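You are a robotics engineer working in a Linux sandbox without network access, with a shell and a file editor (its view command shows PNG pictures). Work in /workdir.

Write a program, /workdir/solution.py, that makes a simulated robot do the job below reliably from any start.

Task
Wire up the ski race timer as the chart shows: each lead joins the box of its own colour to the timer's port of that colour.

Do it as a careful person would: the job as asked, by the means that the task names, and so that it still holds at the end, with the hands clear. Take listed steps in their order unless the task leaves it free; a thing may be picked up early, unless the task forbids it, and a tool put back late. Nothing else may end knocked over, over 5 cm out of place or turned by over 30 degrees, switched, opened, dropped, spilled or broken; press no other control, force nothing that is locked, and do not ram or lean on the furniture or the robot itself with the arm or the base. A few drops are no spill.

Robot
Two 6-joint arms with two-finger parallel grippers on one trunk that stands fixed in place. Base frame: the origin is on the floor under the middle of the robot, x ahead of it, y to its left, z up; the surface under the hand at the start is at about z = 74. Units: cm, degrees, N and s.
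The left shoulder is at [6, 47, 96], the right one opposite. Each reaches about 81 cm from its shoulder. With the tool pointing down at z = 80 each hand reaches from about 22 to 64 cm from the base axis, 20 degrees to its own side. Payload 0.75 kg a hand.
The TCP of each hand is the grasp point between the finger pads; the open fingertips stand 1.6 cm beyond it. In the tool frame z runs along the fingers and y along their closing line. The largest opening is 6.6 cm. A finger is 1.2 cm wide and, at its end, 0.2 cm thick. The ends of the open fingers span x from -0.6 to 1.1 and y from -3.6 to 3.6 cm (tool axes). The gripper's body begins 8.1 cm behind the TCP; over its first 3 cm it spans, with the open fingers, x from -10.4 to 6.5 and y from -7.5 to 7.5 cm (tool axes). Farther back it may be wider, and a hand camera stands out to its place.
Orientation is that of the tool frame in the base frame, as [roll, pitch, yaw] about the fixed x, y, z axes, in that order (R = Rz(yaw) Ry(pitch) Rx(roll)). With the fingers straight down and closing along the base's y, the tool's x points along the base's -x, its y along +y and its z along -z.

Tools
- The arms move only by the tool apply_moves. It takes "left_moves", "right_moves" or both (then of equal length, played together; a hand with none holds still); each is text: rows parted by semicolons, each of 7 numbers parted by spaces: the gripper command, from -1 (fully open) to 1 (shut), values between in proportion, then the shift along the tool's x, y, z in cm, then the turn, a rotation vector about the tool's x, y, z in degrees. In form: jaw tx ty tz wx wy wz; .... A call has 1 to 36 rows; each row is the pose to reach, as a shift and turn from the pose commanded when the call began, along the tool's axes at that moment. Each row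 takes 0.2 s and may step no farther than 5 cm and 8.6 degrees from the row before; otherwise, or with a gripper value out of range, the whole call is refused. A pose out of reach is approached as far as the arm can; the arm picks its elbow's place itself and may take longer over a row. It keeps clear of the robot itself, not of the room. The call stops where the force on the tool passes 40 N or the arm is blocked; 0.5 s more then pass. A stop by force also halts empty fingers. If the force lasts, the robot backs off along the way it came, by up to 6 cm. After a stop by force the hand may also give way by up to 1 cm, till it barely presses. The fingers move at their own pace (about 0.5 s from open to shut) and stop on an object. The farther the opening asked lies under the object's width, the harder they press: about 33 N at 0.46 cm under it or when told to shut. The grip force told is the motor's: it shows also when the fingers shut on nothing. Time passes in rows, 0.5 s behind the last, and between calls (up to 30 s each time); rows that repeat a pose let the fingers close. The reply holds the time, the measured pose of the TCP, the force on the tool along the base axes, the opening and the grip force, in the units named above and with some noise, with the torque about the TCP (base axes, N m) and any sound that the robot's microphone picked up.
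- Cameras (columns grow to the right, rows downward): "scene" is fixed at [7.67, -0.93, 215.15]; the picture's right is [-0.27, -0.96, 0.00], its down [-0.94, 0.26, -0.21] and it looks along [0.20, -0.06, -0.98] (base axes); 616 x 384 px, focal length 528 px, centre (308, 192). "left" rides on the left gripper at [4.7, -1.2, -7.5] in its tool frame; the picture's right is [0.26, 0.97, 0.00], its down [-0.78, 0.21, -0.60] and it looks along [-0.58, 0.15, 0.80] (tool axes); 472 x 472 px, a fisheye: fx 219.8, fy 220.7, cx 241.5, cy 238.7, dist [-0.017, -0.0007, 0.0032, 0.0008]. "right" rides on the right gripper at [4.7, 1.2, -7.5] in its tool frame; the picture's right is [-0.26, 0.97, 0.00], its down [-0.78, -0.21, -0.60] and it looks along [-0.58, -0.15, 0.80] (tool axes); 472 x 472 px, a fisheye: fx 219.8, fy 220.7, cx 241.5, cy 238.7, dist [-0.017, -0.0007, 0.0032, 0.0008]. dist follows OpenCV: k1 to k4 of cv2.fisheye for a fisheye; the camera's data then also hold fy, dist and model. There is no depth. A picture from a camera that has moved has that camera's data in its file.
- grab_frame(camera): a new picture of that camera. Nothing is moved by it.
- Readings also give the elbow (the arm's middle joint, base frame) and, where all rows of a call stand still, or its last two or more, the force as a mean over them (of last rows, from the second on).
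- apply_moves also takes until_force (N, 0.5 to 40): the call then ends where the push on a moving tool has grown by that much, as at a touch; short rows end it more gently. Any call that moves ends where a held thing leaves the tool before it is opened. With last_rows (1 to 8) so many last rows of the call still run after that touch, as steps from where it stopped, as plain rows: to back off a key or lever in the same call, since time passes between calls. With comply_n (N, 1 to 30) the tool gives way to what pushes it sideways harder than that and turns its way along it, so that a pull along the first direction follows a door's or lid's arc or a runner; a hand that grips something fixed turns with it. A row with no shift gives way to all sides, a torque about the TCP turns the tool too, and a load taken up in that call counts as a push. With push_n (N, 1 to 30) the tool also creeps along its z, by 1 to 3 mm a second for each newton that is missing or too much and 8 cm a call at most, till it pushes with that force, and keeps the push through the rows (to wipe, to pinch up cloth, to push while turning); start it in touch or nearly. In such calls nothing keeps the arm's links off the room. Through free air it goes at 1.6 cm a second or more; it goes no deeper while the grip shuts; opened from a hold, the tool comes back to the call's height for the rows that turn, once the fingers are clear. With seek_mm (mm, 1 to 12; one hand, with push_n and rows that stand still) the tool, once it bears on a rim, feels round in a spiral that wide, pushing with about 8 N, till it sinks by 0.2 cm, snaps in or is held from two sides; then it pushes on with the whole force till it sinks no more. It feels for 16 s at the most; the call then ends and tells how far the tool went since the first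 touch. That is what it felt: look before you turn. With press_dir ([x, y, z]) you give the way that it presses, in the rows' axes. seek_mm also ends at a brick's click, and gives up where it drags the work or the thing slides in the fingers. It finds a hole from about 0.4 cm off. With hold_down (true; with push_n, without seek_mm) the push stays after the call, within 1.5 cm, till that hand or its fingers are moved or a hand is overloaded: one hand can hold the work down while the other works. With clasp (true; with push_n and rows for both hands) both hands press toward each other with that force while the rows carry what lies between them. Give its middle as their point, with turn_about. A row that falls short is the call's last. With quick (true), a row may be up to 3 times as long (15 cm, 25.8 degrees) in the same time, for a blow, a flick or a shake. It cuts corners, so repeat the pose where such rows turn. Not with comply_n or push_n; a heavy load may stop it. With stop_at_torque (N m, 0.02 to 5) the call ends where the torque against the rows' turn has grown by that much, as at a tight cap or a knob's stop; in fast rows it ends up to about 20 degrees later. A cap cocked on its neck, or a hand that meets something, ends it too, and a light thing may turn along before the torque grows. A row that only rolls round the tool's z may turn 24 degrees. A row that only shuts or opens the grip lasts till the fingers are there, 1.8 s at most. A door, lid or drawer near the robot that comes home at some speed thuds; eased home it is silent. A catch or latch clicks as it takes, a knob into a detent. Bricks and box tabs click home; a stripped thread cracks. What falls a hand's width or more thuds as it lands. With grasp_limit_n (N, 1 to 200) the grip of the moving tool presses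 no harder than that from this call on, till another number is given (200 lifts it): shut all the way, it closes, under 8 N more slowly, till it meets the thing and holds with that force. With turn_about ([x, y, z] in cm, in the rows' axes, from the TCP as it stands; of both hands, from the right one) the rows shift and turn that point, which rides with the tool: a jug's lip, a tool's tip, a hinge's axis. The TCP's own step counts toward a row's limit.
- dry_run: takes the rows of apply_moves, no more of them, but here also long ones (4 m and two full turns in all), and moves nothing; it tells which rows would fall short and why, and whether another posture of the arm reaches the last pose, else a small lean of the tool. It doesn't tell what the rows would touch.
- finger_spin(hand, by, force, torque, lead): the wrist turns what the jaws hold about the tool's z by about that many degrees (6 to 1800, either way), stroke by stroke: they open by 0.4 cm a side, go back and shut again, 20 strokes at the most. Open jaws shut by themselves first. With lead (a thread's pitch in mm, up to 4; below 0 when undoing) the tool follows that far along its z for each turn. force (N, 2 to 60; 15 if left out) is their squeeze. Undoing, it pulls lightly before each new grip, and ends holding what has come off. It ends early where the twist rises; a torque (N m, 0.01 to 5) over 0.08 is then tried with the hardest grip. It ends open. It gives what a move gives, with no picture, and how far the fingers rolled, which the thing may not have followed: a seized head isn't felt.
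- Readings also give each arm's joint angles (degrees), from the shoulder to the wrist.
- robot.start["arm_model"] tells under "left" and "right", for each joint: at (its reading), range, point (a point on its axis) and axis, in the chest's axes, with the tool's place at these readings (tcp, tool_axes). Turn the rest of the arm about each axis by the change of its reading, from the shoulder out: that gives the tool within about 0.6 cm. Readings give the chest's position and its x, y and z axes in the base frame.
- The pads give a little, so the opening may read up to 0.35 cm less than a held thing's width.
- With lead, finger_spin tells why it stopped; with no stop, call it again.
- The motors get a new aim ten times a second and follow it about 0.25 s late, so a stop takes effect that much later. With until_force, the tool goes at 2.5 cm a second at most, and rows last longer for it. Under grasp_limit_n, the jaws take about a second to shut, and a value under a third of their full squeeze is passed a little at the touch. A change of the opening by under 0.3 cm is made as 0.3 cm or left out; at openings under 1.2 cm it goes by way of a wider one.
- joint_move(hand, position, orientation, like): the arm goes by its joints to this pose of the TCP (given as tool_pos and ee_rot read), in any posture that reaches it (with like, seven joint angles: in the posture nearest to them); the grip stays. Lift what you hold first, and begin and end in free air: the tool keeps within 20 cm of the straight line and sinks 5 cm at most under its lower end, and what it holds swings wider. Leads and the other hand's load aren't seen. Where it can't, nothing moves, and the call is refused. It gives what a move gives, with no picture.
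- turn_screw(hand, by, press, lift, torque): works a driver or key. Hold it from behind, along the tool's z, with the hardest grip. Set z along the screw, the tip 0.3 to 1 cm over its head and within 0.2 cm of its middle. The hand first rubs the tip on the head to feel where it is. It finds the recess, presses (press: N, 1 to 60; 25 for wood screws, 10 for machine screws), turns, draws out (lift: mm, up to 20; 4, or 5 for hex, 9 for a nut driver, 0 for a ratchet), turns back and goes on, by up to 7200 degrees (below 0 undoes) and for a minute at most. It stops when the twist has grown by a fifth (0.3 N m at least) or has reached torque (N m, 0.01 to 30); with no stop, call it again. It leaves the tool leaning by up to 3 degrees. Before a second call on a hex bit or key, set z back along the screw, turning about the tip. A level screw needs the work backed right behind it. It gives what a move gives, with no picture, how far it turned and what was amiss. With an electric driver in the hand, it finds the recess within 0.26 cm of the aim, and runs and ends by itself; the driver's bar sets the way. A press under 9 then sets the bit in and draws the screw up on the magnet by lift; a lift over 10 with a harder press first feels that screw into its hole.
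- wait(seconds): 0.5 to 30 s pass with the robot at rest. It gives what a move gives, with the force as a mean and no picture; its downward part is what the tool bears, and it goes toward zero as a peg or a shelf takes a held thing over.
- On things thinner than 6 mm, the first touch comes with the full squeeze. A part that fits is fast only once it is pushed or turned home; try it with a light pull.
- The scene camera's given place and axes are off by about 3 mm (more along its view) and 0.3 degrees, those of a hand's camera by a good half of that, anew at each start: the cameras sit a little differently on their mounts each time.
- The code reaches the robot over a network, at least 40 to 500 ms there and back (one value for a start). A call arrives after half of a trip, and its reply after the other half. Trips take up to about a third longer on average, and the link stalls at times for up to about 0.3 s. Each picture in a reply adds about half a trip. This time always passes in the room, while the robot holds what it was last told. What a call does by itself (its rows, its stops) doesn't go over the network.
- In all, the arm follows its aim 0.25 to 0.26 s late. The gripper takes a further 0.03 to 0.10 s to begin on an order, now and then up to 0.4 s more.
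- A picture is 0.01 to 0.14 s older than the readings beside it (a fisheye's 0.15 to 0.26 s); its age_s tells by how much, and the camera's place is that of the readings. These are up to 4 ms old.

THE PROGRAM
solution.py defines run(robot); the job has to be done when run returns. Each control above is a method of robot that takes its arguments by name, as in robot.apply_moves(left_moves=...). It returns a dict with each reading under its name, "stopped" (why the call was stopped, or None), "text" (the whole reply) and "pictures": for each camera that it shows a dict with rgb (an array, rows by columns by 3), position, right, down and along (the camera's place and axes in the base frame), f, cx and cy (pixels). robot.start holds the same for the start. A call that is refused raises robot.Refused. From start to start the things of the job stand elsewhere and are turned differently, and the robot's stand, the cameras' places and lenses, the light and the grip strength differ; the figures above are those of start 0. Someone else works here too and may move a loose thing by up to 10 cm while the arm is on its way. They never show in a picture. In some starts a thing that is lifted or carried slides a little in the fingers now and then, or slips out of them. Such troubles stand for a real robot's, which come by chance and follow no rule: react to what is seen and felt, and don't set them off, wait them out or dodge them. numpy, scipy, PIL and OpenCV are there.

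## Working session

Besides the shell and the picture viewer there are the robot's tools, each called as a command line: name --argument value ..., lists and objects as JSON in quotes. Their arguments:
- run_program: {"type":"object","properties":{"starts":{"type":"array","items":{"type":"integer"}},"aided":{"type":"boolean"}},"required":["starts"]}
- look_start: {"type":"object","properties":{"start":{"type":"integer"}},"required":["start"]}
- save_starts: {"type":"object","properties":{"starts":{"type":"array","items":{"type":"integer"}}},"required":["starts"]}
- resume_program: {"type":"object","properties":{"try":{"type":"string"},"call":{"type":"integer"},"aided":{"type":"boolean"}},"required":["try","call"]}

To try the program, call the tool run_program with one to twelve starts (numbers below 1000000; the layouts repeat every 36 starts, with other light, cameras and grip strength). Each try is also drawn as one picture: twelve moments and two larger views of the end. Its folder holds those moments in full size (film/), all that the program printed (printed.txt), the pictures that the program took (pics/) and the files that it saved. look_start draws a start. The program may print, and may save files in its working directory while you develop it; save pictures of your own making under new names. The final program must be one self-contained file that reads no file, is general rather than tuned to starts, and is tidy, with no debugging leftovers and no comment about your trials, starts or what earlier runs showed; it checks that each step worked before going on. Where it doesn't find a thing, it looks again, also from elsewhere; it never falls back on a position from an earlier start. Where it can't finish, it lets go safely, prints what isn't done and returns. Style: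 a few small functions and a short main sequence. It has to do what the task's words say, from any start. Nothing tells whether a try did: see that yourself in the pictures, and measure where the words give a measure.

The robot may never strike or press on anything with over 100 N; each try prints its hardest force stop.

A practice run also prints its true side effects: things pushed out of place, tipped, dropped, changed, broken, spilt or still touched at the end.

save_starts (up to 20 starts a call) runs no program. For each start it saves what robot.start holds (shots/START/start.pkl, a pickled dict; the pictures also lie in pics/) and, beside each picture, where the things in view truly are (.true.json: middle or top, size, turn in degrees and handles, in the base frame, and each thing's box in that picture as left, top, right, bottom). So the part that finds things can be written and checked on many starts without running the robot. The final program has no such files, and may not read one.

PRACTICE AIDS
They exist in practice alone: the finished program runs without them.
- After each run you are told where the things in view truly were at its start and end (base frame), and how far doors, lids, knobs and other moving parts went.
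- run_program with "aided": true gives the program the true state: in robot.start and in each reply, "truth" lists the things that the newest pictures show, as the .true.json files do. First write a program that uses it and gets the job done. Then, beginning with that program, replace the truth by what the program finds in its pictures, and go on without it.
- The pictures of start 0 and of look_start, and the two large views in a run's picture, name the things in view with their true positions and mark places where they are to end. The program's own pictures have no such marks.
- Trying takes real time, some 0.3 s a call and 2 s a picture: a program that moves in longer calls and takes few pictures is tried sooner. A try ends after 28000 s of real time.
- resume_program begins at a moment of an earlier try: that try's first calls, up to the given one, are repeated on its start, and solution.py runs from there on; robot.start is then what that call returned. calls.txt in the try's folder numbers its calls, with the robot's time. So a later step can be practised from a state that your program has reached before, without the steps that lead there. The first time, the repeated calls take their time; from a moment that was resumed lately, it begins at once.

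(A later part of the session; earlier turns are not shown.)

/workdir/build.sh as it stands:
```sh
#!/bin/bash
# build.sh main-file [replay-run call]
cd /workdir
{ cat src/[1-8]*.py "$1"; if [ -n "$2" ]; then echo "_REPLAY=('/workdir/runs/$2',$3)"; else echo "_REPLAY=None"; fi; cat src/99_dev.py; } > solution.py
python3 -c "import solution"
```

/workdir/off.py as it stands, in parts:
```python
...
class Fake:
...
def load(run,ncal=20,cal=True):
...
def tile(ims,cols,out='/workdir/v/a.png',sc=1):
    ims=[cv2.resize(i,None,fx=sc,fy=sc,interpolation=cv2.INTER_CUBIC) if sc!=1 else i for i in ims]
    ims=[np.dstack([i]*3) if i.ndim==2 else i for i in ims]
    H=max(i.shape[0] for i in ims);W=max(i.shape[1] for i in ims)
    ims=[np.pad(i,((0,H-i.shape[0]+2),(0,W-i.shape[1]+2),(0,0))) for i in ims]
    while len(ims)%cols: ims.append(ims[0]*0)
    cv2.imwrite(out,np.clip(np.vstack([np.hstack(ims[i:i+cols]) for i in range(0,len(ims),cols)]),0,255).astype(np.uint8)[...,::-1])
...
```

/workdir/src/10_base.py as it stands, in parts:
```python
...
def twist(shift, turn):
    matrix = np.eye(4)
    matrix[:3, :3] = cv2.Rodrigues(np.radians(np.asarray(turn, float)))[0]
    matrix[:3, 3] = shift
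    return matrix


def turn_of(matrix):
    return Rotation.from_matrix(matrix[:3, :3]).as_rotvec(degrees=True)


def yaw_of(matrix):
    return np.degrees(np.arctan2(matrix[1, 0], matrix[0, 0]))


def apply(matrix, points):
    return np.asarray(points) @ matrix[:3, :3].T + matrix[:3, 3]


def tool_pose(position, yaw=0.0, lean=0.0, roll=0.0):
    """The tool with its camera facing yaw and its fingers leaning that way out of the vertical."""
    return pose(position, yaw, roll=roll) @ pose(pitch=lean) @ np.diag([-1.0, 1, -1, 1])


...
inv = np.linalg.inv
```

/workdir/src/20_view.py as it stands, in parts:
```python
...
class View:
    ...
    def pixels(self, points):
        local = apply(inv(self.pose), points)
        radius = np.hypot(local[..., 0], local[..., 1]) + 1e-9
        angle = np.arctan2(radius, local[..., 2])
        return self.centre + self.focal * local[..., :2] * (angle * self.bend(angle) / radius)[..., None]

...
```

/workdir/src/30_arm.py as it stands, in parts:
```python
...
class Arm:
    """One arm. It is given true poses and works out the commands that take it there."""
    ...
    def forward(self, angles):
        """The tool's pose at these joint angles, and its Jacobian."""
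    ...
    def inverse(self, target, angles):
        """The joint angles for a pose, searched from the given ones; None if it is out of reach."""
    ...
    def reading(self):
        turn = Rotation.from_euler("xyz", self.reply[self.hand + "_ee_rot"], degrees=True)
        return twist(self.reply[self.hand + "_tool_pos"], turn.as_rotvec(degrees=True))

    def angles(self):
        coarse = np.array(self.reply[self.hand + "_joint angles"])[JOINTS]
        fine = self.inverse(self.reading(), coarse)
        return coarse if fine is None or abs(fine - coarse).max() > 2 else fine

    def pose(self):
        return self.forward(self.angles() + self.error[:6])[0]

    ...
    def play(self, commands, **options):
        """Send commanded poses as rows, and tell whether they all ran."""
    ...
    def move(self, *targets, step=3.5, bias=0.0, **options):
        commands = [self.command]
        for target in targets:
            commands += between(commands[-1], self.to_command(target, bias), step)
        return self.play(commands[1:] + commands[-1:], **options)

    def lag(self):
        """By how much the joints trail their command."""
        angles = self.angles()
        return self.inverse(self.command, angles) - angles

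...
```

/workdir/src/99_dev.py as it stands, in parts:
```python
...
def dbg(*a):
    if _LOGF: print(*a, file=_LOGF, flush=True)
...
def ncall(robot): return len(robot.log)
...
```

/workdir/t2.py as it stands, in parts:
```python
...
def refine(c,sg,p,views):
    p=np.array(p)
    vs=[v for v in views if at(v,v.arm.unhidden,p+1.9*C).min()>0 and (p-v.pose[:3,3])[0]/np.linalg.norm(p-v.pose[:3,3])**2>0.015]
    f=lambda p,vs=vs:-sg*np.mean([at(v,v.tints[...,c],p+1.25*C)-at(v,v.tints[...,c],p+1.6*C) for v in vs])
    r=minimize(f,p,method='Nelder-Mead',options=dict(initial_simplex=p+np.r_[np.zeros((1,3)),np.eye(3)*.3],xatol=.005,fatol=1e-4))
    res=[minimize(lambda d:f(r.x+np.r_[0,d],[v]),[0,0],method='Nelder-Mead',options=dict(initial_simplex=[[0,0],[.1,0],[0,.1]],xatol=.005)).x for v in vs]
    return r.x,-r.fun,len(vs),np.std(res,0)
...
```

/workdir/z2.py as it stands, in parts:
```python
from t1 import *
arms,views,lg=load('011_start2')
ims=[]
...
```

View /workdir/v/a.png

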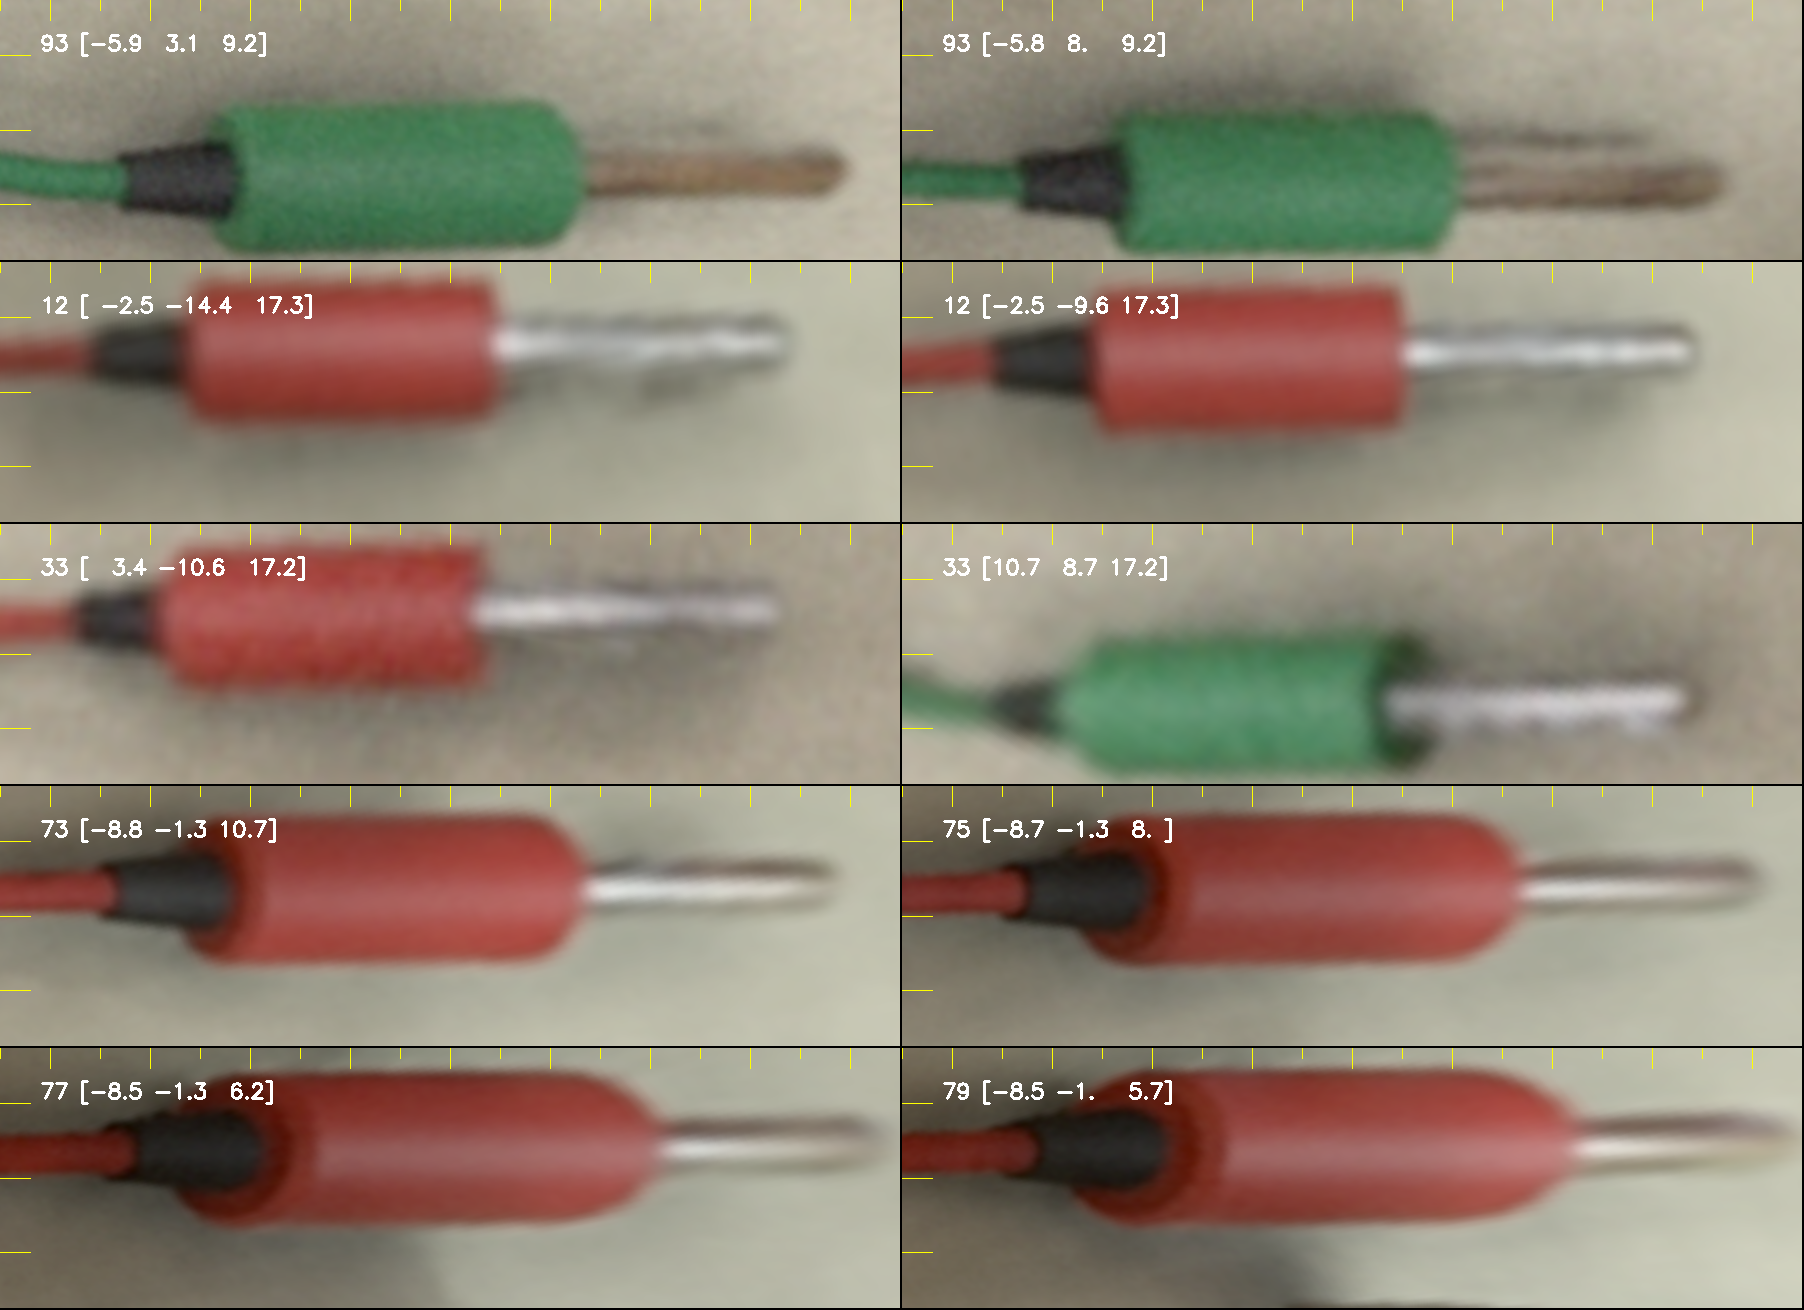

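```bash
cd /workdir && cat > z3.py <<'E'
from off import *
def track(run):
    st,lg=pickle.load(open(f'/workdir/runs/{run}/log.pkl','rb'))
    rob=Fake(st);arms={h:Arm(rob,h) for h in('left','right')};out=[]
    for n,(nm,kw,r) in enumerate(lg):
        if not isinstance(r,dict) or nm=='grab_frame': continue
        for a in arms.values(): a.reply=r
        if nm=='joint_move':
            a=arms[kw['hand']];a.command=twist(kw['position'],Rotation.from_euler('xyz',kw['orientation'],degrees=True).as_rotvec(degrees=True))
        elif nm=='apply_moves':
            h='left' if 'left_moves' in kw else 'right';a=arms[h]
            row=np.array(kw[h+'_moves'].split(';')[-1].split(),float);a.command=a.command@twist(row[1:4],row[4:])
            if r['stopped']: a.command=a.reading(); continue
        else: continue
        q=a.angles();qc=a.inverse(a.command,q)
        if qc is None: continue
        J=a.forward(q)[1];tau=J.T@np.r_[np.array(r[a.hand+'_contact_force'])/100,r[a.hand+'_torque']]
        out.append((n+1,a.hand,q,qc-q,tau))
    return out
if __name__=='__main__':
    o=[x for r in ('009_start2','010_start2') for x in track(r) if abs(x[2][4])>20 and abs(x[3]).max()<8]
    L=np.array([x[3] for x in o]);T=np.array([x[4] for x in o])
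    for j in range(6):
        c=np.polyfit(np.radians(L[:,j]),-T[:,j],1);print(j,c,np.std(-T[:,j]-np.polyval(c,np.radians(L[:,j]))),np.std(T[:,j]))
    for x in track('010_start2')[-24:]: print(x[0],x[2],x[3],x[4])
E
python3 z3.py
```

```text
0 [133.58   0.22] 0.6335813345669155 1.700539038925498
1 [84.    0.64] 1.7235531519338867 2.0397335877605527
2 [262.3   0.6] 1.3639612801601488 2.9170873696245936
3 [64.95 -0.14] 0.3223290618448688 0.7866833420705848
4 [92.19 -1.  ] 1.622354477606576 1.812766159333176
5 [ 3.83 -0.  ] 0.05187184833821398 0.05960965346685533
80 [ 45.93  47.    82.45  36.76  32.19 -72.43] [ 0.11 -0.22 -0.16  0.45 -0.45 -0.49] [ 0.38 -2.38  1.12 -0.09  1.39 -0.01]
82 [ 45.99  44.32  82.92  32.71  36.5  -67.13] [ 0.   -2.88 -0.08 -0.25  0.28  0.22] [-0.57  1.1  -1.52  0.1  -1.45  0.01]
84 [ 59.12  36.82  93.75 -40.03  40.31  84.79] [ 0.13 -0.8  -0.88 -0.32  0.26  0.54] [-0.47  0.87  2.25  0.36  0.94  0.02]
86 [ 61.15  43.72  77.17 -34.99  48.86  79.8 ] [ 0.16 -0.33 -0.58 -0.41  0.09  0.45] [-0.63  1.08  3.26  0.38  1.81 -0.07]
87 [ 60.62  45.29  74.89 -35.46  48.96  79.87] [-0.13 -0.52 -0.47 -0.29 -0.48  0.01] [-1.34  0.13  2.55  0.19  2.04  0.01]
88 [ 59.31  46.45  73.31 -35.09  48.14  78.14] [-0.06 -0.42 -0.56 -0.29 -0.44  0.16] [-1.11  0.47  2.77  0.19  2.07 -0.03]
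89 [ 58.66  47.41  71.93 -34.65  48.18  77.11] [-0.   -0.39 -0.59 -0.43 -0.41  0.39] [-0.67  0.68  2.83  0.31  1.98 -0.02]
91 [ 58.26  48.24  70.61 -34.69  48.16  76.84] [-0.18 -0.49 -0.7  -0.11 -0.09 -0.23] [-1.38  0.39  3.06  0.29  2.21  0.02]
93 [ 57.82  48.3   70.19 -34.69  48.2   76.13] [-0.2  -0.34 -1.01  0.39  0.32 -0.64] [-1.15  0.7   2.83  0.24  1.87 -0.03]
94 [ 57.48  48.58  69.59 -34.42  48.15  75.45] [-0.14 -0.3  -1.04  0.3   0.5  -0.44] [-0.43  1.15  3.41  0.46  1.99 -0.02]
95 [ 57.43  48.88  69.18 -34.1   48.26  75.14] [-0.36 -0.28 -1.28  0.17  0.53 -0.63] [-0.36  1.62  4.15  0.64  2.4  -0.01]
97 [ 57.38  49.23  68.37 -33.19  48.71  74.05] [-0.58 -0.3  -1.12 -0.54  0.22 -0.02] [1.3  0.82 4.36 0.99 2.72 0.03]
98 [ 57.37  49.44  68.03 -32.95  48.69  73.74] [-0.84 -0.18 -1.44 -0.6   0.39 -0.21] [1.73 1.2  4.74 1.18 2.88 0.04]
99 [ 57.4   50.03  67.07 -32.43  49.2   73.28] [-1.13 -0.43 -1.15 -0.92  0.03 -0.23] [ 2.84  1.09  5.25  1.43  3.17 -0.02]
100 [ 57.38  50.37  66.57 -32.08  49.34  72.88] [-1.38 -0.42 -1.34 -1.07  0.06 -0.34] [3.22 1.36 5.7  1.66 3.44 0.07]
102 [ 57.39  50.74  65.95 -31.7   49.57  72.46] [-1.66 -0.44 -1.42 -1.25 -0.01 -0.41] [4.18 1.33 5.88 1.85 3.52 0.03]
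103 [ 57.38  51.18  65.16 -31.17  49.95  71.8 ] [-1.91 -0.52 -1.35 -1.58 -0.21 -0.25] [4.65 0.99 6.11 2.01 3.84 0.05]
104 [ 57.37  51.48  64.7  -30.83  50.1   71.42] [-2.15 -0.46 -1.61 -1.72 -0.17 -0.37] [5.66 1.66 6.69 2.4  3.97 0.12]
105 [ 57.36  51.93  64.28 -30.72  50.1   71.18] [-2.41 -0.54 -1.94 -1.62  0.02 -0.63] [5.17 2.29 7.11 2.37 4.15 0.12]
106 [ 57.21  52.74  63.29 -30.11  50.6   70.32] [-2.51 -0.96 -1.71 -2.02 -0.28 -0.28] [6.   4.48 8.4  2.83 4.35 0.08]
108 [ 57.09  53.09  62.96 -29.87  50.64  69.98] [-2.64 -0.93 -2.15 -2.05 -0.11 -0.45] [6.2  5.27 9.2  3.01 4.63 0.1 ]
109 [ 56.93  53.72  62.15 -29.45  50.92  69.5 ] [-2.74 -1.16 -2.13 -2.26 -0.17 -0.47] [6.4  5.87 9.48 3.09 4.7  0.06]
110 [ 56.75  54.23  61.53 -29.16  51.07  68.85] [-2.81 -1.28 -2.31 -2.34 -0.09 -0.34] [6.9  6.09 9.68 3.22 4.74 0.04]
111 [ 55.86  54.55  60.03 -29.44  51.09  67.81] [-2.18 -1.18 -1.63 -1.84  0.12  0.19] [5.44 3.59 6.16 2.25 3.12 0.01]
```

```bash
cd /workdir && cp exp1.py exp4.py && cat >> exp4.py <<'E'
    held=inv(tool_pose((0,0,0),0,30))@pose((-0.55,0,-1.17))
    S=pose((49.15,2.88,78.91),0.5)
    at=lambda d,up=0,left=0: S@pose((d-4.5,left,up))@inv(held)     # d: depth of the tip in the socket
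    def rep(tag):
        q=a.angles();J=a.forward(q)[1];tau=J.T@np.r_[np.array(a.reply['left_contact_force'])/100,a.reply['left_torque']]
        P=inv(S)@a.pose()@held;Q=inv(S)@a.forward(a.inverse(a.command,q)+a.error[:6])[0]@held
        dbg('##',tag,ncall(robot),'cmd',apply(Q,[4.5,0,0]),'tip',apply(P,[4.5,0,0]),'rot',turn_of(P),'lag',a.lag(),'tau',tau)
    a.move(at(-7,1.5),step=2); rep('a'); 
    a.move(at(-6,0.7),step=1,bias=a.lag()); rep('b')
    b=a.lag()
    for k in range(5): a.play([a.command]*2); rep('still')
    for k in range(14): a.move(at(-6+.05*(k+1),0.7),bias=b); rep('x.05')
    for k in range(10): a.move(at(-5.3+.2*(k+1),0.7),bias=b); rep('x.2')
    for k in range(10): a.move(at(-3.3,0.7-.05*(k+1)),bias=b); rep('z.05')
    for k in range(8): a.move(at(-3.3,0.2,.05*(k+1)),bias=b); rep('y.05')
    for k in range(12): a.move(at(-3.3,0.2,.4-.05*(k+1)),bias=b); rep('-y.05')
E
./build.sh exp4.py 008_start2 85
```

```text
(no output)
```

resume_program --try "008_start2" --call 85

```text
start 2: the program ran to its end; ended at 197 s after 61 calls; force stops 0; side effects: timer red lead b is still touched; picture: runs/012_start2/film.png
truly, at the start (base frame, cm): green lead middle [42.6, -25.6, 74.4]; green jack plug middle [37.0, -10.2, 74.7], turned 16.0 degrees; green jack plug middle [41.6, -8.8, 74.7], turned 17.0 degrees; red lead middle [38.2, 18.3, 74.3]; red jack plug middle [36.2, 1.4, 74.7], turned -178.0 degrees; red jack plug middle [41.0, 1.6, 74.7], turned 2.0 degrees; yellow lead middle [40.9, -36.5, 74.3]; yellow jack plug middle [38.2, -19.7, 74.7], turned -179.0 degrees; yellow jack plug middle [43.0, -19.6, 74.7], turned -179.0 degrees; blue lead middle [31.2, 24.3, 74.3]; blue jack plug middle [25.9, 8.2, 74.7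], turned -11.0 degrees; blue jack plug middle [30.6, 7.3, 74.7], turned -11.0 degrees
truly, at the end (base frame, cm): green lead middle [42.6, -25.6, 74.4]; green jack plug middle [37.0, -10.2, 74.7], turned 16.0 degrees; green jack plug middle [41.6, -8.8, 74.7], turned 17.0 degrees; red lead middle [35.6, 14.7, 75.0]; red jack plug middle [36.3, 0.8, 74.8], turned -160.0 degrees; red jack plug middle [42.3, 2.4, 78.7], turned 27.0 degrees; yellow lead middle [40.9, -36.5, 74.3]; yellow jack plug middle [38.2, -19.7, 74.7], turned -179.0 degrees; yellow jack plug middle [43.0, -19.6, 74.7], turned -179.0 degrees; blue lead middle [31.0, 24.3, 74.3]; blue jack plug middle [25.9, 8.2, 74.7], turned -11.0 degrees; blue jack plug middle [30.5, 7.3, 74.8], turned 174.0 degrees; wiring chart middle [73.1, 6.7, 87.3], turned -92.0 degrees
```

```bash
cd /workdir && grep '##' runs/012_start2/dbg.txt | cut -c3-250
```

```text
 a 86 cmd [-7.   0.   1.5] tip [-7.13  0.47  0.77] rot [0.72 0.65 0.11] lag [ 0.19 -0.37 -0.58 -0.31  0.14  0.2 ] tau [-0.63  1.04  3.21  0.44  1.71 -0.04]
 b 87 cmd [-5.87 -0.46  1.44] tip [-6.24  0.05  0.65] rot [ 0.43 -0.15 -0.03] lag [-0.14 -0.36 -0.79  0.04 -0.22 -0.16] tau [-1.27  0.06  2.45  0.17  1.88 -0.02]
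 still 88 cmd [-5.87 -0.46  1.44] tip [-6.18 -0.01  0.65] rot [ 0.35 -0.14 -0.08] lag [-0.09 -0.44 -0.63 -0.02 -0.16 -0.04] tau [-1.11  0.18  2.33  0.26  1.7   0.03]
 still 89 cmd [-5.87 -0.46  1.44] tip [-6.16 -0.02  0.66] rot [ 0.35 -0.14  0.02] lag [-0.09 -0.5  -0.48 -0.06 -0.28 -0.06] tau [-0.89  0.03  2.08  0.21  1.55 -0.01]
 still 90 cmd [-5.87 -0.46  1.44] tip [-6.14 -0.04  0.67] rot [ 0.35 -0.14  0.02] lag [-0.08 -0.54 -0.39 -0.09 -0.32 -0.01] tau [-0.31  0.05  2.02  0.3   1.43 -0.02]
 still 91 cmd [-5.87 -0.46  1.44] tip [-6.12 -0.09  0.67] rot [ 0.26 -0.24 -0.03] lag [-0.1  -0.56 -0.41  0.06 -0.18 -0.14] tau [-0.33  0.08  1.83  0.29  1.31  0.  ]
 still 92 cmd [-5.87 -0.46  1.44] tip [-6.11 -0.11  0.67] rot [ 0.26 -0.24 -0.03] lag [-0.1  -0.6  -0.33  0.04 -0.21 -0.11] tau [0.13 0.14 1.67 0.35 1.07 0.  ]
 x.05 93 cmd [-5.58 -0.51  1.5 ] tip [-5.9  -0.    0.68] rot [ 0.26 -0.03  0.06] lag [-0.16 -0.57 -0.43  0.04 -0.6  -0.03] tau [-0.65  0.19  2.83  0.32  1.95 -0.05]
 x.05 94 cmd [-5.53 -0.51  1.5 ] tip [-5.81 -0.14  0.69] rot [ 0.09 -0.02 -0.04] lag [-0.14 -0.68 -0.18 -0.07 -0.5   0.11] tau [-0.86  0.5   2.76  0.34  1.74  0.  ]
 x.05 95 cmd [-5.48 -0.51  1.5 ] tip [-5.75 -0.05  0.63] rot [0.09 0.18 0.16] lag [-0.04 -0.69 -0.19 -0.32 -0.56  0.18] tau [-0.58  0.4   2.52  0.32  1.72 -0.01]
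 x.05 96 cmd [-5.43 -0.51  1.5 ] tip [-5.73 -0.08  0.64] rot [0.   0.19 0.11] lag [-0.06 -0.64 -0.28 -0.32 -0.44  0.15] tau [-0.65 -0.25  2.15  0.16  1.72 -0.05]
 x.05 97 cmd [-5.38 -0.51  1.5 ] tip [-5.71 -0.09  0.66] rot [0.   0.08 0.21] lag [-0.15 -0.65 -0.26 -0.17 -0.52 -0.1 ] tau [-0.52  0.47  2.18  0.27  1.44 -0.01]
 x.05 98 cmd [-5.33 -0.51  1.5 ] tip [-5.63 -0.06  0.66] rot [0.   0.08 0.21] lag [-0.1  -0.63 -0.31 -0.16 -0.48 -0.08] tau [-0.56  0.47  2.3   0.25  1.61 -0.03]
 x.05 99 cmd [-5.28 -0.51  1.5 ] tip [-5.59 -0.04  0.64] rot [0.09 0.19 0.16] lag [-0.08 -0.63 -0.28 -0.3  -0.55  0.13] tau [-0.58  0.54  2.62  0.3   1.74 -0.05]
 x.05 100 cmd [-5.23 -0.51  1.5 ] tip [-5.57 -0.07  0.65] rot [0.   0.19 0.11] lag [-0.1  -0.58 -0.37 -0.3  -0.43  0.1 ] tau [-0.27  0.18  2.05  0.31  1.43  0.01]
 x.05 101 cmd [-5.18 -0.51  1.5 ] tip [-5.55 -0.09  0.65] rot [0.   0.19 0.11] lag [-0.14 -0.58 -0.36 -0.31 -0.46  0.07] tau [-0.27 -0.21  1.78  0.19  1.41 -0.05]
 x.05 102 cmd [-5.13 -0.51  1.5 ] tip [-5.46 -0.07  0.62] rot [-0.    0.19  0.1 ] lag [-0.09 -0.62 -0.36 -0.29 -0.4   0.09] tau [-0.94  0.87  2.72  0.26  1.75 -0.03]
 x.05 103 cmd [-5.08 -0.51  1.5 ] tip [-5.46 -0.1   0.63] rot [-0.    0.19  0.1 ] lag [-0.16 -0.61 -0.35 -0.3  -0.45  0.04] tau [-0.47  0.7   2.91  0.36  1.78 -0.06]
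 x.05 104 cmd [-5.03 -0.51  1.5 ] tip [-5.39 -0.06  0.61] rot [-0.    0.19  0.1 ] lag [-0.11 -0.59 -0.44 -0.27 -0.38  0.03] tau [-1.07  0.27  2.34  0.2   1.72  0.03]
 x.05 105 cmd [-4.98 -0.51  1.5 ] tip [-5.37 -0.09  0.62] rot [-0.09  0.2   0.15] lag [-0.15 -0.57 -0.45 -0.28 -0.35 -0.08] tau [-0.34  0.13  2.09  0.26  1.49 -0.04]
 x.05 106 cmd [-4.92 -0.5   1.5 ] tip [-5.33 -0.1   0.62] rot [-0.   0.2  0. ] lag [-0.17 -0.58 -0.44 -0.28 -0.36  0.08] tau [-0.62  0.49  2.76  0.39  1.78  0.04]
 x.2 107 cmd [-4.72 -0.5   1.51] tip [-5.11 -0.07  0.65] rot [-0.01  0.2   0.  ] lag [-0.13 -0.51 -0.49 -0.3  -0.35  0.13] tau [ 0.07  0.67  2.61  0.46  1.57 -0.02]
 x.2 108 cmd [-4.52 -0.5   1.51] tip [-4.92 -0.03  0.67] rot [-0.01  0.21  0.1 ] lag [-0.12 -0.46 -0.56 -0.29 -0.38  0.04] tau [-0.42  0.2   2.71  0.32  1.83 -0.05]
 x.2 109 cmd [-4.32 -0.5   1.51] tip [-4.63 -0.06  0.58] rot [-0.1   0.22  0.05] lag [-0.02 -0.61 -0.44 -0.31 -0.21  0.13] tau [-0.42  0.59  2.92  0.36  1.85 -0.04]
 x.2 110 cmd [-4.12 -0.5   1.51] tip [-4.48 -0.18  0.61] rot [-0.19  0.12 -0.01] lag [-0.14 -0.65 -0.35 -0.22 -0.19 -0.01] tau [-0.96  0.47  2.61  0.25  1.66 -0.03]
 x.2 111 cmd [-3.92 -0.49  1.52] tip [-4.33 -0.15  0.64] rot [-0.19  0.13 -0.01] lag [-0.18 -0.53 -0.52 -0.2  -0.17 -0.08] tau [-0.87  0.88  2.98  0.36  1.76  0.  ]
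 x.2 112 cmd [-3.72 -0.49  1.52] tip [-4.13 -0.1   0.61] rot [-0.11  0.23 -0.06] lag [-0.13 -0.5  -0.57 -0.32 -0.18  0.12] tau [-0.72  0.96  3.15  0.4   1.89 -0.01]
 x.2 113 cmd [-3.51 -0.49  1.52] tip [-3.86 -0.09  0.6 ] rot [-0.11  0.24 -0.07] lag [-0.04 -0.57 -0.47 -0.36 -0.17  0.24] tau [-0.97  0.76  3.06  0.33  1.88 -0.01]
 x.2 114 cmd [-3.31 -0.49  1.52] tip [-3.69 -0.16  0.7 ] rot [-0.2   0.25 -0.12] lag [-0.09 -0.47 -0.43 -0.46 -0.2   0.32] tau [-0.75  0.31  2.88  0.33  1.85 -0.01]
 x.2 115 cmd [-3.11 -0.48  1.53] tip [-3.49 -0.18  0.7 ] rot [-0.2   0.26 -0.03] lag [-0.11 -0.54 -0.29 -0.49 -0.32  0.27] tau [-0.52  0.71  2.66  0.35  1.58 -0.03]
 x.2 116 cmd [-2.91 -0.48  1.53] tip [-3.29 -0.26  0.71] rot [-0.21  0.27 -0.13] lag [-0.14 -0.62 -0.12 -0.56 -0.36  0.41] tau [-0.5   0.76  3.1   0.44  1.83 -0.01]
 z.05 117 cmd [-2.91 -0.48  1.48] tip [-3.23 -0.24  0.71] rot [-0.3   0.27 -0.08] lag [-0.06 -0.56 -0.12 -0.61 -0.32  0.45] tau [-0.6   0.02  1.95  0.19  1.41  0.  ]
 z.05 118 cmd [-2.91 -0.48  1.43] tip [-3.22 -0.25  0.72] rot [-0.3   0.17 -0.08] lag [-0.09 -0.52 -0.13 -0.49 -0.34  0.37] tau [-0.58  0.06  1.74  0.18  1.24 -0.01]
 z.05 119 cmd [-2.91 -0.48  1.38] tip [-3.2  -0.24  0.71] rot [-0.3   0.17  0.02] lag [-0.08 -0.52 -0.03 -0.52 -0.46  0.35] tau [-0.14 -0.24  1.07  0.12  0.91 -0.02]
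 z.05 120 cmd [-2.91 -0.48  1.33] tip [-3.2  -0.24  0.69] rot [-0.3   0.17  0.02] lag [-0.08 -0.49 -0.03 -0.54 -0.49  0.38] tau [-0.2  -0.57  0.69  0.05  0.8   0.  ]
 z.05 121 cmd [-2.91 -0.48  1.28] tip [-3.2  -0.24  0.62] rot [-0.21  0.27 -0.03] lag [-0.06 -0.54  0.08 -0.69 -0.6   0.61] tau [-0.27 -0.7   0.54  0.01  0.77 -0.02]
 z.05 122 cmd [-2.91 -0.48  1.23] tip [-3.19 -0.24  0.6 ] rot [-0.21  0.27 -0.03] lag [-0.05 -0.52  0.1  -0.72 -0.63  0.65] tau [-0.43 -0.26  0.65  0.04  0.74  0.02]
 z.05 123 cmd [-2.91 -0.49  1.18] tip [-3.2  -0.21  0.51] rot [-0.21  0.26  0.17] lag [-0.07 -0.57  0.13 -0.67 -0.71  0.42] tau [-0.44 -0.77  0.57  0.05  0.82  0.02]
 z.05 124 cmd [-2.91 -0.49  1.13] tip [-3.17 -0.26  0.51] rot [-0.29  0.16  0.02] lag [-0.06 -0.53  0.09 -0.58 -0.55  0.45] tau [-0.03 -0.74  0.08  0.    0.45  0.01]
 z.05 125 cmd [-2.91 -0.49  1.08] tip [-3.17 -0.26  0.48] rot [-0.29  0.16  0.02] lag [-0.06 -0.51  0.09 -0.59 -0.57  0.47] tau [ 0.04 -0.62  0.18  0.04  0.46  0.01]
 z.05 126 cmd [-2.91 -0.49  1.03] tip [-3.17 -0.24  0.45] rot [-0.29  0.26  0.02] lag [-0.02 -0.46  0.09 -0.75 -0.61  0.64] tau [-0.16 -1.13 -0.04 -0.07  0.52 -0.  ]
 y.05 127 cmd [-2.91 -0.44  1.03] tip [-3.17 -0.23  0.42] rot [-0.29  0.26  0.02] lag [-0.04 -0.55  0.21 -0.76 -0.64  0.63] tau [ 0.39 -0.87 -0.05  0.07  0.32  0.02]
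 y.05 128 cmd [-2.91 -0.39  1.02] tip [-3.17 -0.22  0.4 ] rot [-0.29  0.26  0.02] lag [-0.06 -0.63  0.33 -0.78 -0.68  0.64] tau [-0.38 -0.38  0.45 -0.02  0.59 -0.01]
 y.05 129 cmd [-2.91 -0.34  1.02] tip [-3.15 -0.19  0.36] rot [-0.29  0.16  0.13] lag [-0.1  -0.77  0.45 -0.62 -0.72  0.41] tau [ 0.16 -0.87 -0.79 -0.1  -0.12  0.03]
 y.05 130 cmd [-2.9  -0.29  1.02] tip [-3.12 -0.2   0.33] rot [-0.38  0.16 -0.02] lag [-0.08 -0.81  0.48 -0.65 -0.54  0.52] tau [ 0.52 -1.41 -1.2  -0.1  -0.26  0.05]
 y.05 131 cmd [-2.9  -0.24  1.02] tip [-3.15 -0.16  0.2 ] rot [-0.29  0.15  0.03] lag [-0.13 -0.99  0.55 -0.56 -0.58  0.37] tau [ 0.59 -1.63 -1.93 -0.25 -0.7   0.  ]
 y.05 132 cmd [-2.9  -0.19  1.02] tip [-3.17 -0.13  0.14] rot [-0.29  0.25 -0.07] lag [-0.11 -1.03  0.56 -0.69 -0.51  0.55] tau [ 0.06 -1.17 -1.53 -0.23 -0.53  0.06]
 y.05 133 cmd [-2.9  -0.14  1.02] tip [-3.23 -0.01 -0.02] rot [-0.11  0.34  0.03] lag [-0.15 -1.17  0.52 -0.67 -0.6   0.43] tau [ 0.43 -1.43 -1.77 -0.23 -0.65  0.01]
 y.05 134 cmd [-2.9  -0.09  1.02] tip [-3.27  0.09 -0.13] rot [-0.03  0.34 -0.01] lag [-0.17 -1.21  0.34 -0.54 -0.48  0.32] tau [ 0.22 -1.52 -2.26 -0.37 -0.92  0.02]
 -y.05 135 cmd [-2.9  -0.14  1.02] tip [-3.27  0.13 -0.17] rot [0.06 0.44 0.04] lag [-0.12 -1.18  0.25 -0.63 -0.53  0.4 ] tau [ 0.16 -0.92 -1.38 -0.22 -0.58  0.01]
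 -y.05 136 cmd [-2.9  -0.19  1.02] tip [-3.28  0.13 -0.19] rot [ 0.06  0.44 -0.06] lag [-0.08 -1.07 -0.   -0.57 -0.34  0.41] tau [-0.38  0.05  0.58  0.05  0.45  0.03]
 -y.05 137 cmd [-2.9  -0.24  1.02] tip [-3.27  0.13 -0.19] rot [ 0.06  0.44 -0.06] lag [-0.04 -1.   -0.14 -0.54 -0.27  0.39] tau [-0.31  0.25  0.73  0.09  0.47  0.01]
 -y.05 138 cmd [-2.9  -0.29  1.02] tip [-3.27  0.12 -0.19] rot [ 0.06  0.44 -0.06] lag [-0.02 -0.94 -0.26 -0.51 -0.21  0.37] tau [-0.05 -0.08  0.38  0.04  0.31 -0.01]
 -y.05 139 cmd [-2.91 -0.34  1.02] tip [-3.26  0.12 -0.19] rot [0.06 0.44 0.04] lag [-0.   -0.92 -0.31 -0.49 -0.22  0.28] tau [-0.59  1.23  2.89  0.37  1.54 -0.03]
 -y.05 140 cmd [-2.91 -0.39  1.02] tip [-3.25  0.08 -0.14] rot [-0.03  0.34 -0.01] lag [ 0.01 -0.79 -0.51 -0.34 -0.04  0.16] tau [-0.93  1.59  3.38  0.45  1.78  0.  ]
 -y.05 141 cmd [-2.91 -0.44  1.03] tip [-3.23  0.05 -0.12] rot [-0.03  0.34 -0.01] lag [ 0.04 -0.75 -0.54 -0.36 -0.03  0.2 ] tau [-0.5   0.47  2.21  0.23  1.29 -0.05]
 -y.05 142 cmd [-2.91 -0.49  1.03] tip [-3.19 -0.04  0.  ] rot [-0.12  0.24  0.03] lag [ 0.04 -0.69 -0.45 -0.32 -0.1   0.15] tau [-1.12  0.84  2.96  0.21  1.79 -0.07]
 -y.05 143 cmd [-2.91 -0.54  1.03] tip [-3.18 -0.07  0.01] rot [-0.12  0.24  0.03] lag [ 0.06 -0.65 -0.49 -0.32 -0.08  0.17] tau [-1.19  0.33  2.33  0.11  1.55 -0.04]
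 -y.05 144 cmd [-2.91 -0.59  1.03] tip [-3.22 -0.11  0.05] rot [-0.12  0.25  0.03] lag [ 0.03 -0.56 -0.59 -0.32 -0.09  0.14] tau [-1.57  0.72  3.01  0.17  1.95 -0.05]
 -y.05 145 cmd [-2.91 -0.64  1.03] tip [-3.21 -0.13  0.06] rot [-0.12  0.25  0.13] lag [ 0.04 -0.55 -0.58 -0.32 -0.15  0.07] tau [-0.66  0.44  2.65  0.31  1.64 -0.04]
 -y.05 146 cmd [-2.91 -0.69  1.03] tip [-3.18 -0.18  0.06] rot [-0.2   0.25  0.08] lag [ 0.09 -0.53 -0.63 -0.33 -0.01  0.11] tau [-0.91  0.61  2.23  0.15  1.35 -0.04]
```

```bash
cd /workdir && cat > t3.py <<'E'
from t1 import *
def at(img,px):
    return cv2.remap(img,np.ascontiguousarray(px,np.float32),None,cv2.INTER_LINEAR)
def at(img,px):
    c=np.moveaxis(px[...,::-1],-1,0)
    return np.stack([map_coordinates(img[...,k],c,order=1) for k in range(img.shape[2])],-1)
DIM=dict(R=.75,H=1.5,bev=.07,b0=.4,b1=.3,bl=1.0,pr=.27,pl=3.0)
def outline(T,view,D=DIM):
    """curves (n,9,3) of the plug's edges seen from the view"""
    R,H,bev=D['R'],D['H'],D['bev']
    e=apply(inv(T),view.pose[:3,3]);rho=np.hypot(e[1],e[2]);up=np.arctan2(e[2],e[1])
    s=np.linspace(0,1,9);curves=[]
    def add(x,r,a): curves.append(np.stack(np.broadcast_arrays(x,r*np.cos(up+a),r*np.sin(up+a)),-1))
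    back=-1 if e[0]<0 else 1
    for g in (1,-1):
        add(-H+.2+s*(2*H-.4),R,g*np.arccos(R/rho)+0*s)
        add(-H-.3-s*(D['bl']-.4),D['b0']+(D['b1']-D['b0'])*(.3+s*(D['bl']-.4))/D['bl'],g*np.arccos(.35/rho)+0*s)
        add(H+1.3+s*1.4,D['pr'],g*np.arccos(.3/rho)+0*s)
        add(-back*(H-bev),R-bev/2,g*(0.1+s*1.1))
        add(back*(H-bev),R-bev/2,g*(1.8+s*.6))
    add(-H-D['bl'],D['b1'],(s-.5)*2)
    if back<0: add(-H,D['b0'],(s-.5)*2.4)
    return apply(T,np.array(curves))
def edges(view,curves,d=1.):
    px=view.pixels(curves);t=np.gradient(px,axis=1);n=t[...,::-1]*[1,-1]/np.linalg.norm(t,axis=-1,keepdims=True)
    return np.linalg.norm(at(view.soft,px+d*n)-at(view.soft,px-d*n),axis=-1)
def best(f,steps,tol=.003):
    n=len(steps);r=minimize(f,np.zeros(n),method='Nelder-Mead',options=dict(initial_simplex=np.r_[np.zeros((1,n)),np.diag(steps)],xatol=tol,fatol=1e-3,maxfev=3000))
    return r.x,r.fun
def fit(T,vs,D=DIM,ds=(3,1.5,1)):
    for d in ds:
        mv=lambda x:T@pose(x[:3],x[3]*20,x[4]*20)
        x,f=best(lambda x:-np.mean([np.sqrt(edges(v,outline(mv(x),v,D),d)+3).mean() for v in vs]),[.05*d]*5);T=mv(x)
    return T,-f
def draw(v,T,D=DIM,sc=5,r=60):
    c=np.round(v.pixels(apply(T,[.3,0,0]))).astype(int)
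    im=cv2.resize(np.pad((255*(v.rgb/255.)**.6).astype(np.uint8),((r,r),(r,r),(0,0)))[c[1]:c[1]+2*r,c[0]:c[0]+2*r],None,fx=sc,fy=sc,interpolation=cv2.INTER_CUBIC)
    for p in v.pixels(outline(T,v,D)).reshape(-1,2): cv2.circle(im,tuple(np.round((p-c+r+.5)*sc-.5).astype(int).tolist()),1,(0,255,255),-1)
    return im[::-1,::-1]
def soften(views):
    for v in views: v.soft=cv2.GaussianBlur(v.rgb.astype(np.float32),(0,0),.7)
if __name__=='__main__':
    arms,views,lg=load('011_start2');soften(views)
    R1=pose((41.25,2.75,75),-88)
    ims=[]
    for ks in ((3,4,20,21,22,23),(20,21,22,23),(3,4,13,14),(4,21),(4,23),(23,),(21,),(20,)):
        T,f=fit(R1,[views[k] for k in ks]);print(ks,T[:3,3],yaw_of(T),np.degrees(T[2,0]).round(2),f)
        if len(ks)==6: ims+=[draw(views[k],T,sc=4) for k in (4,20,21,23)];T0=T
    tool=lambda v:v.arm.forward(v.angles+v.arm.error[:6])[0]@pose()@inv(tool_pose((0,0,0),0,30))
    for k in (23,24,25,26,27,29):
        v=views[k];cam=inv(tool(views[24]))@views[24].pose
        T,f=fit(v.pose@inv(views[24].pose)@T0,[v]);H=cam@inv(v.pose)@T
        print(k,H[:3,3],yaw_of(H).round(2),np.degrees(H[2,0]).round(2),'tip',apply(H,[4.5,0,0]),f)
        if k in(24,25,26,27): ims.append(draw(v,T,sc=4))
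    H=inv(tool(views[24]))@T0;print('table',H[:3,3],yaw_of(H).round(2),np.degrees(H[2,0]).round(2),'tip',apply(H,[4.5,0,0]))
    tile(ims,4)
E
python3 t3.py
```

```text
(3, 4, 20, 21, 22, 23) [41.18  2.72 75.13] -87.93889262578499 2.26 6.8557586669921875
(20, 21, 22, 23) [41.19  2.67 75.08] -88.15591351946311 2.56 6.611414432525635
(3, 4, 13, 14) [41.17  2.73 75.19] -85.26898205418563 0.44 7.660677909851074
(4, 21) [41.17  2.71 75.13] -87.91655823508948 2.92 6.888092041015625
(4, 23) [41.2   2.72 75.12] -87.91262789321755 2.39 6.816681861877441
(23,) [41.21  2.63 75.04] -88.19324374104038 2.72 6.522460460662842
(21,) [41.18  2.64 75.03] -88.14825229636867 3.2 6.695780277252197
(20,) [41.19  2.67 75.06] -88.19424707557702 3.41 7.044738292694092
23 [-0.36  0.12 -1.12] -0.17 2.65 tip [ 4.14  0.1  -0.92] 6.522593021392822
24 [-0.45  0.11 -1.11] 0.14 2.17 tip [ 4.05  0.13 -0.94] 5.917101860046387
25 [-0.44  0.12 -1.12] 0.15 2.19 tip [ 4.06  0.13 -0.95] 7.610738754272461
26 [-0.39  0.16 -1.15] 0.36 3.19 tip [ 4.1   0.19 -0.9 ] 6.323648929595947
27 [-0.38  0.13 -1.16] -1.14 3.72 tip [ 4.11  0.04 -0.86] 5.212618350982666
29 [-0.43  0.12 -1.12] -0.86 3.01 tip [ 4.07  0.06 -0.89] 4.8574137687683105
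table [-0.57 -0.03 -1.04] 0.1 2.06 tip [ 3.93 -0.02 -0.88]
```

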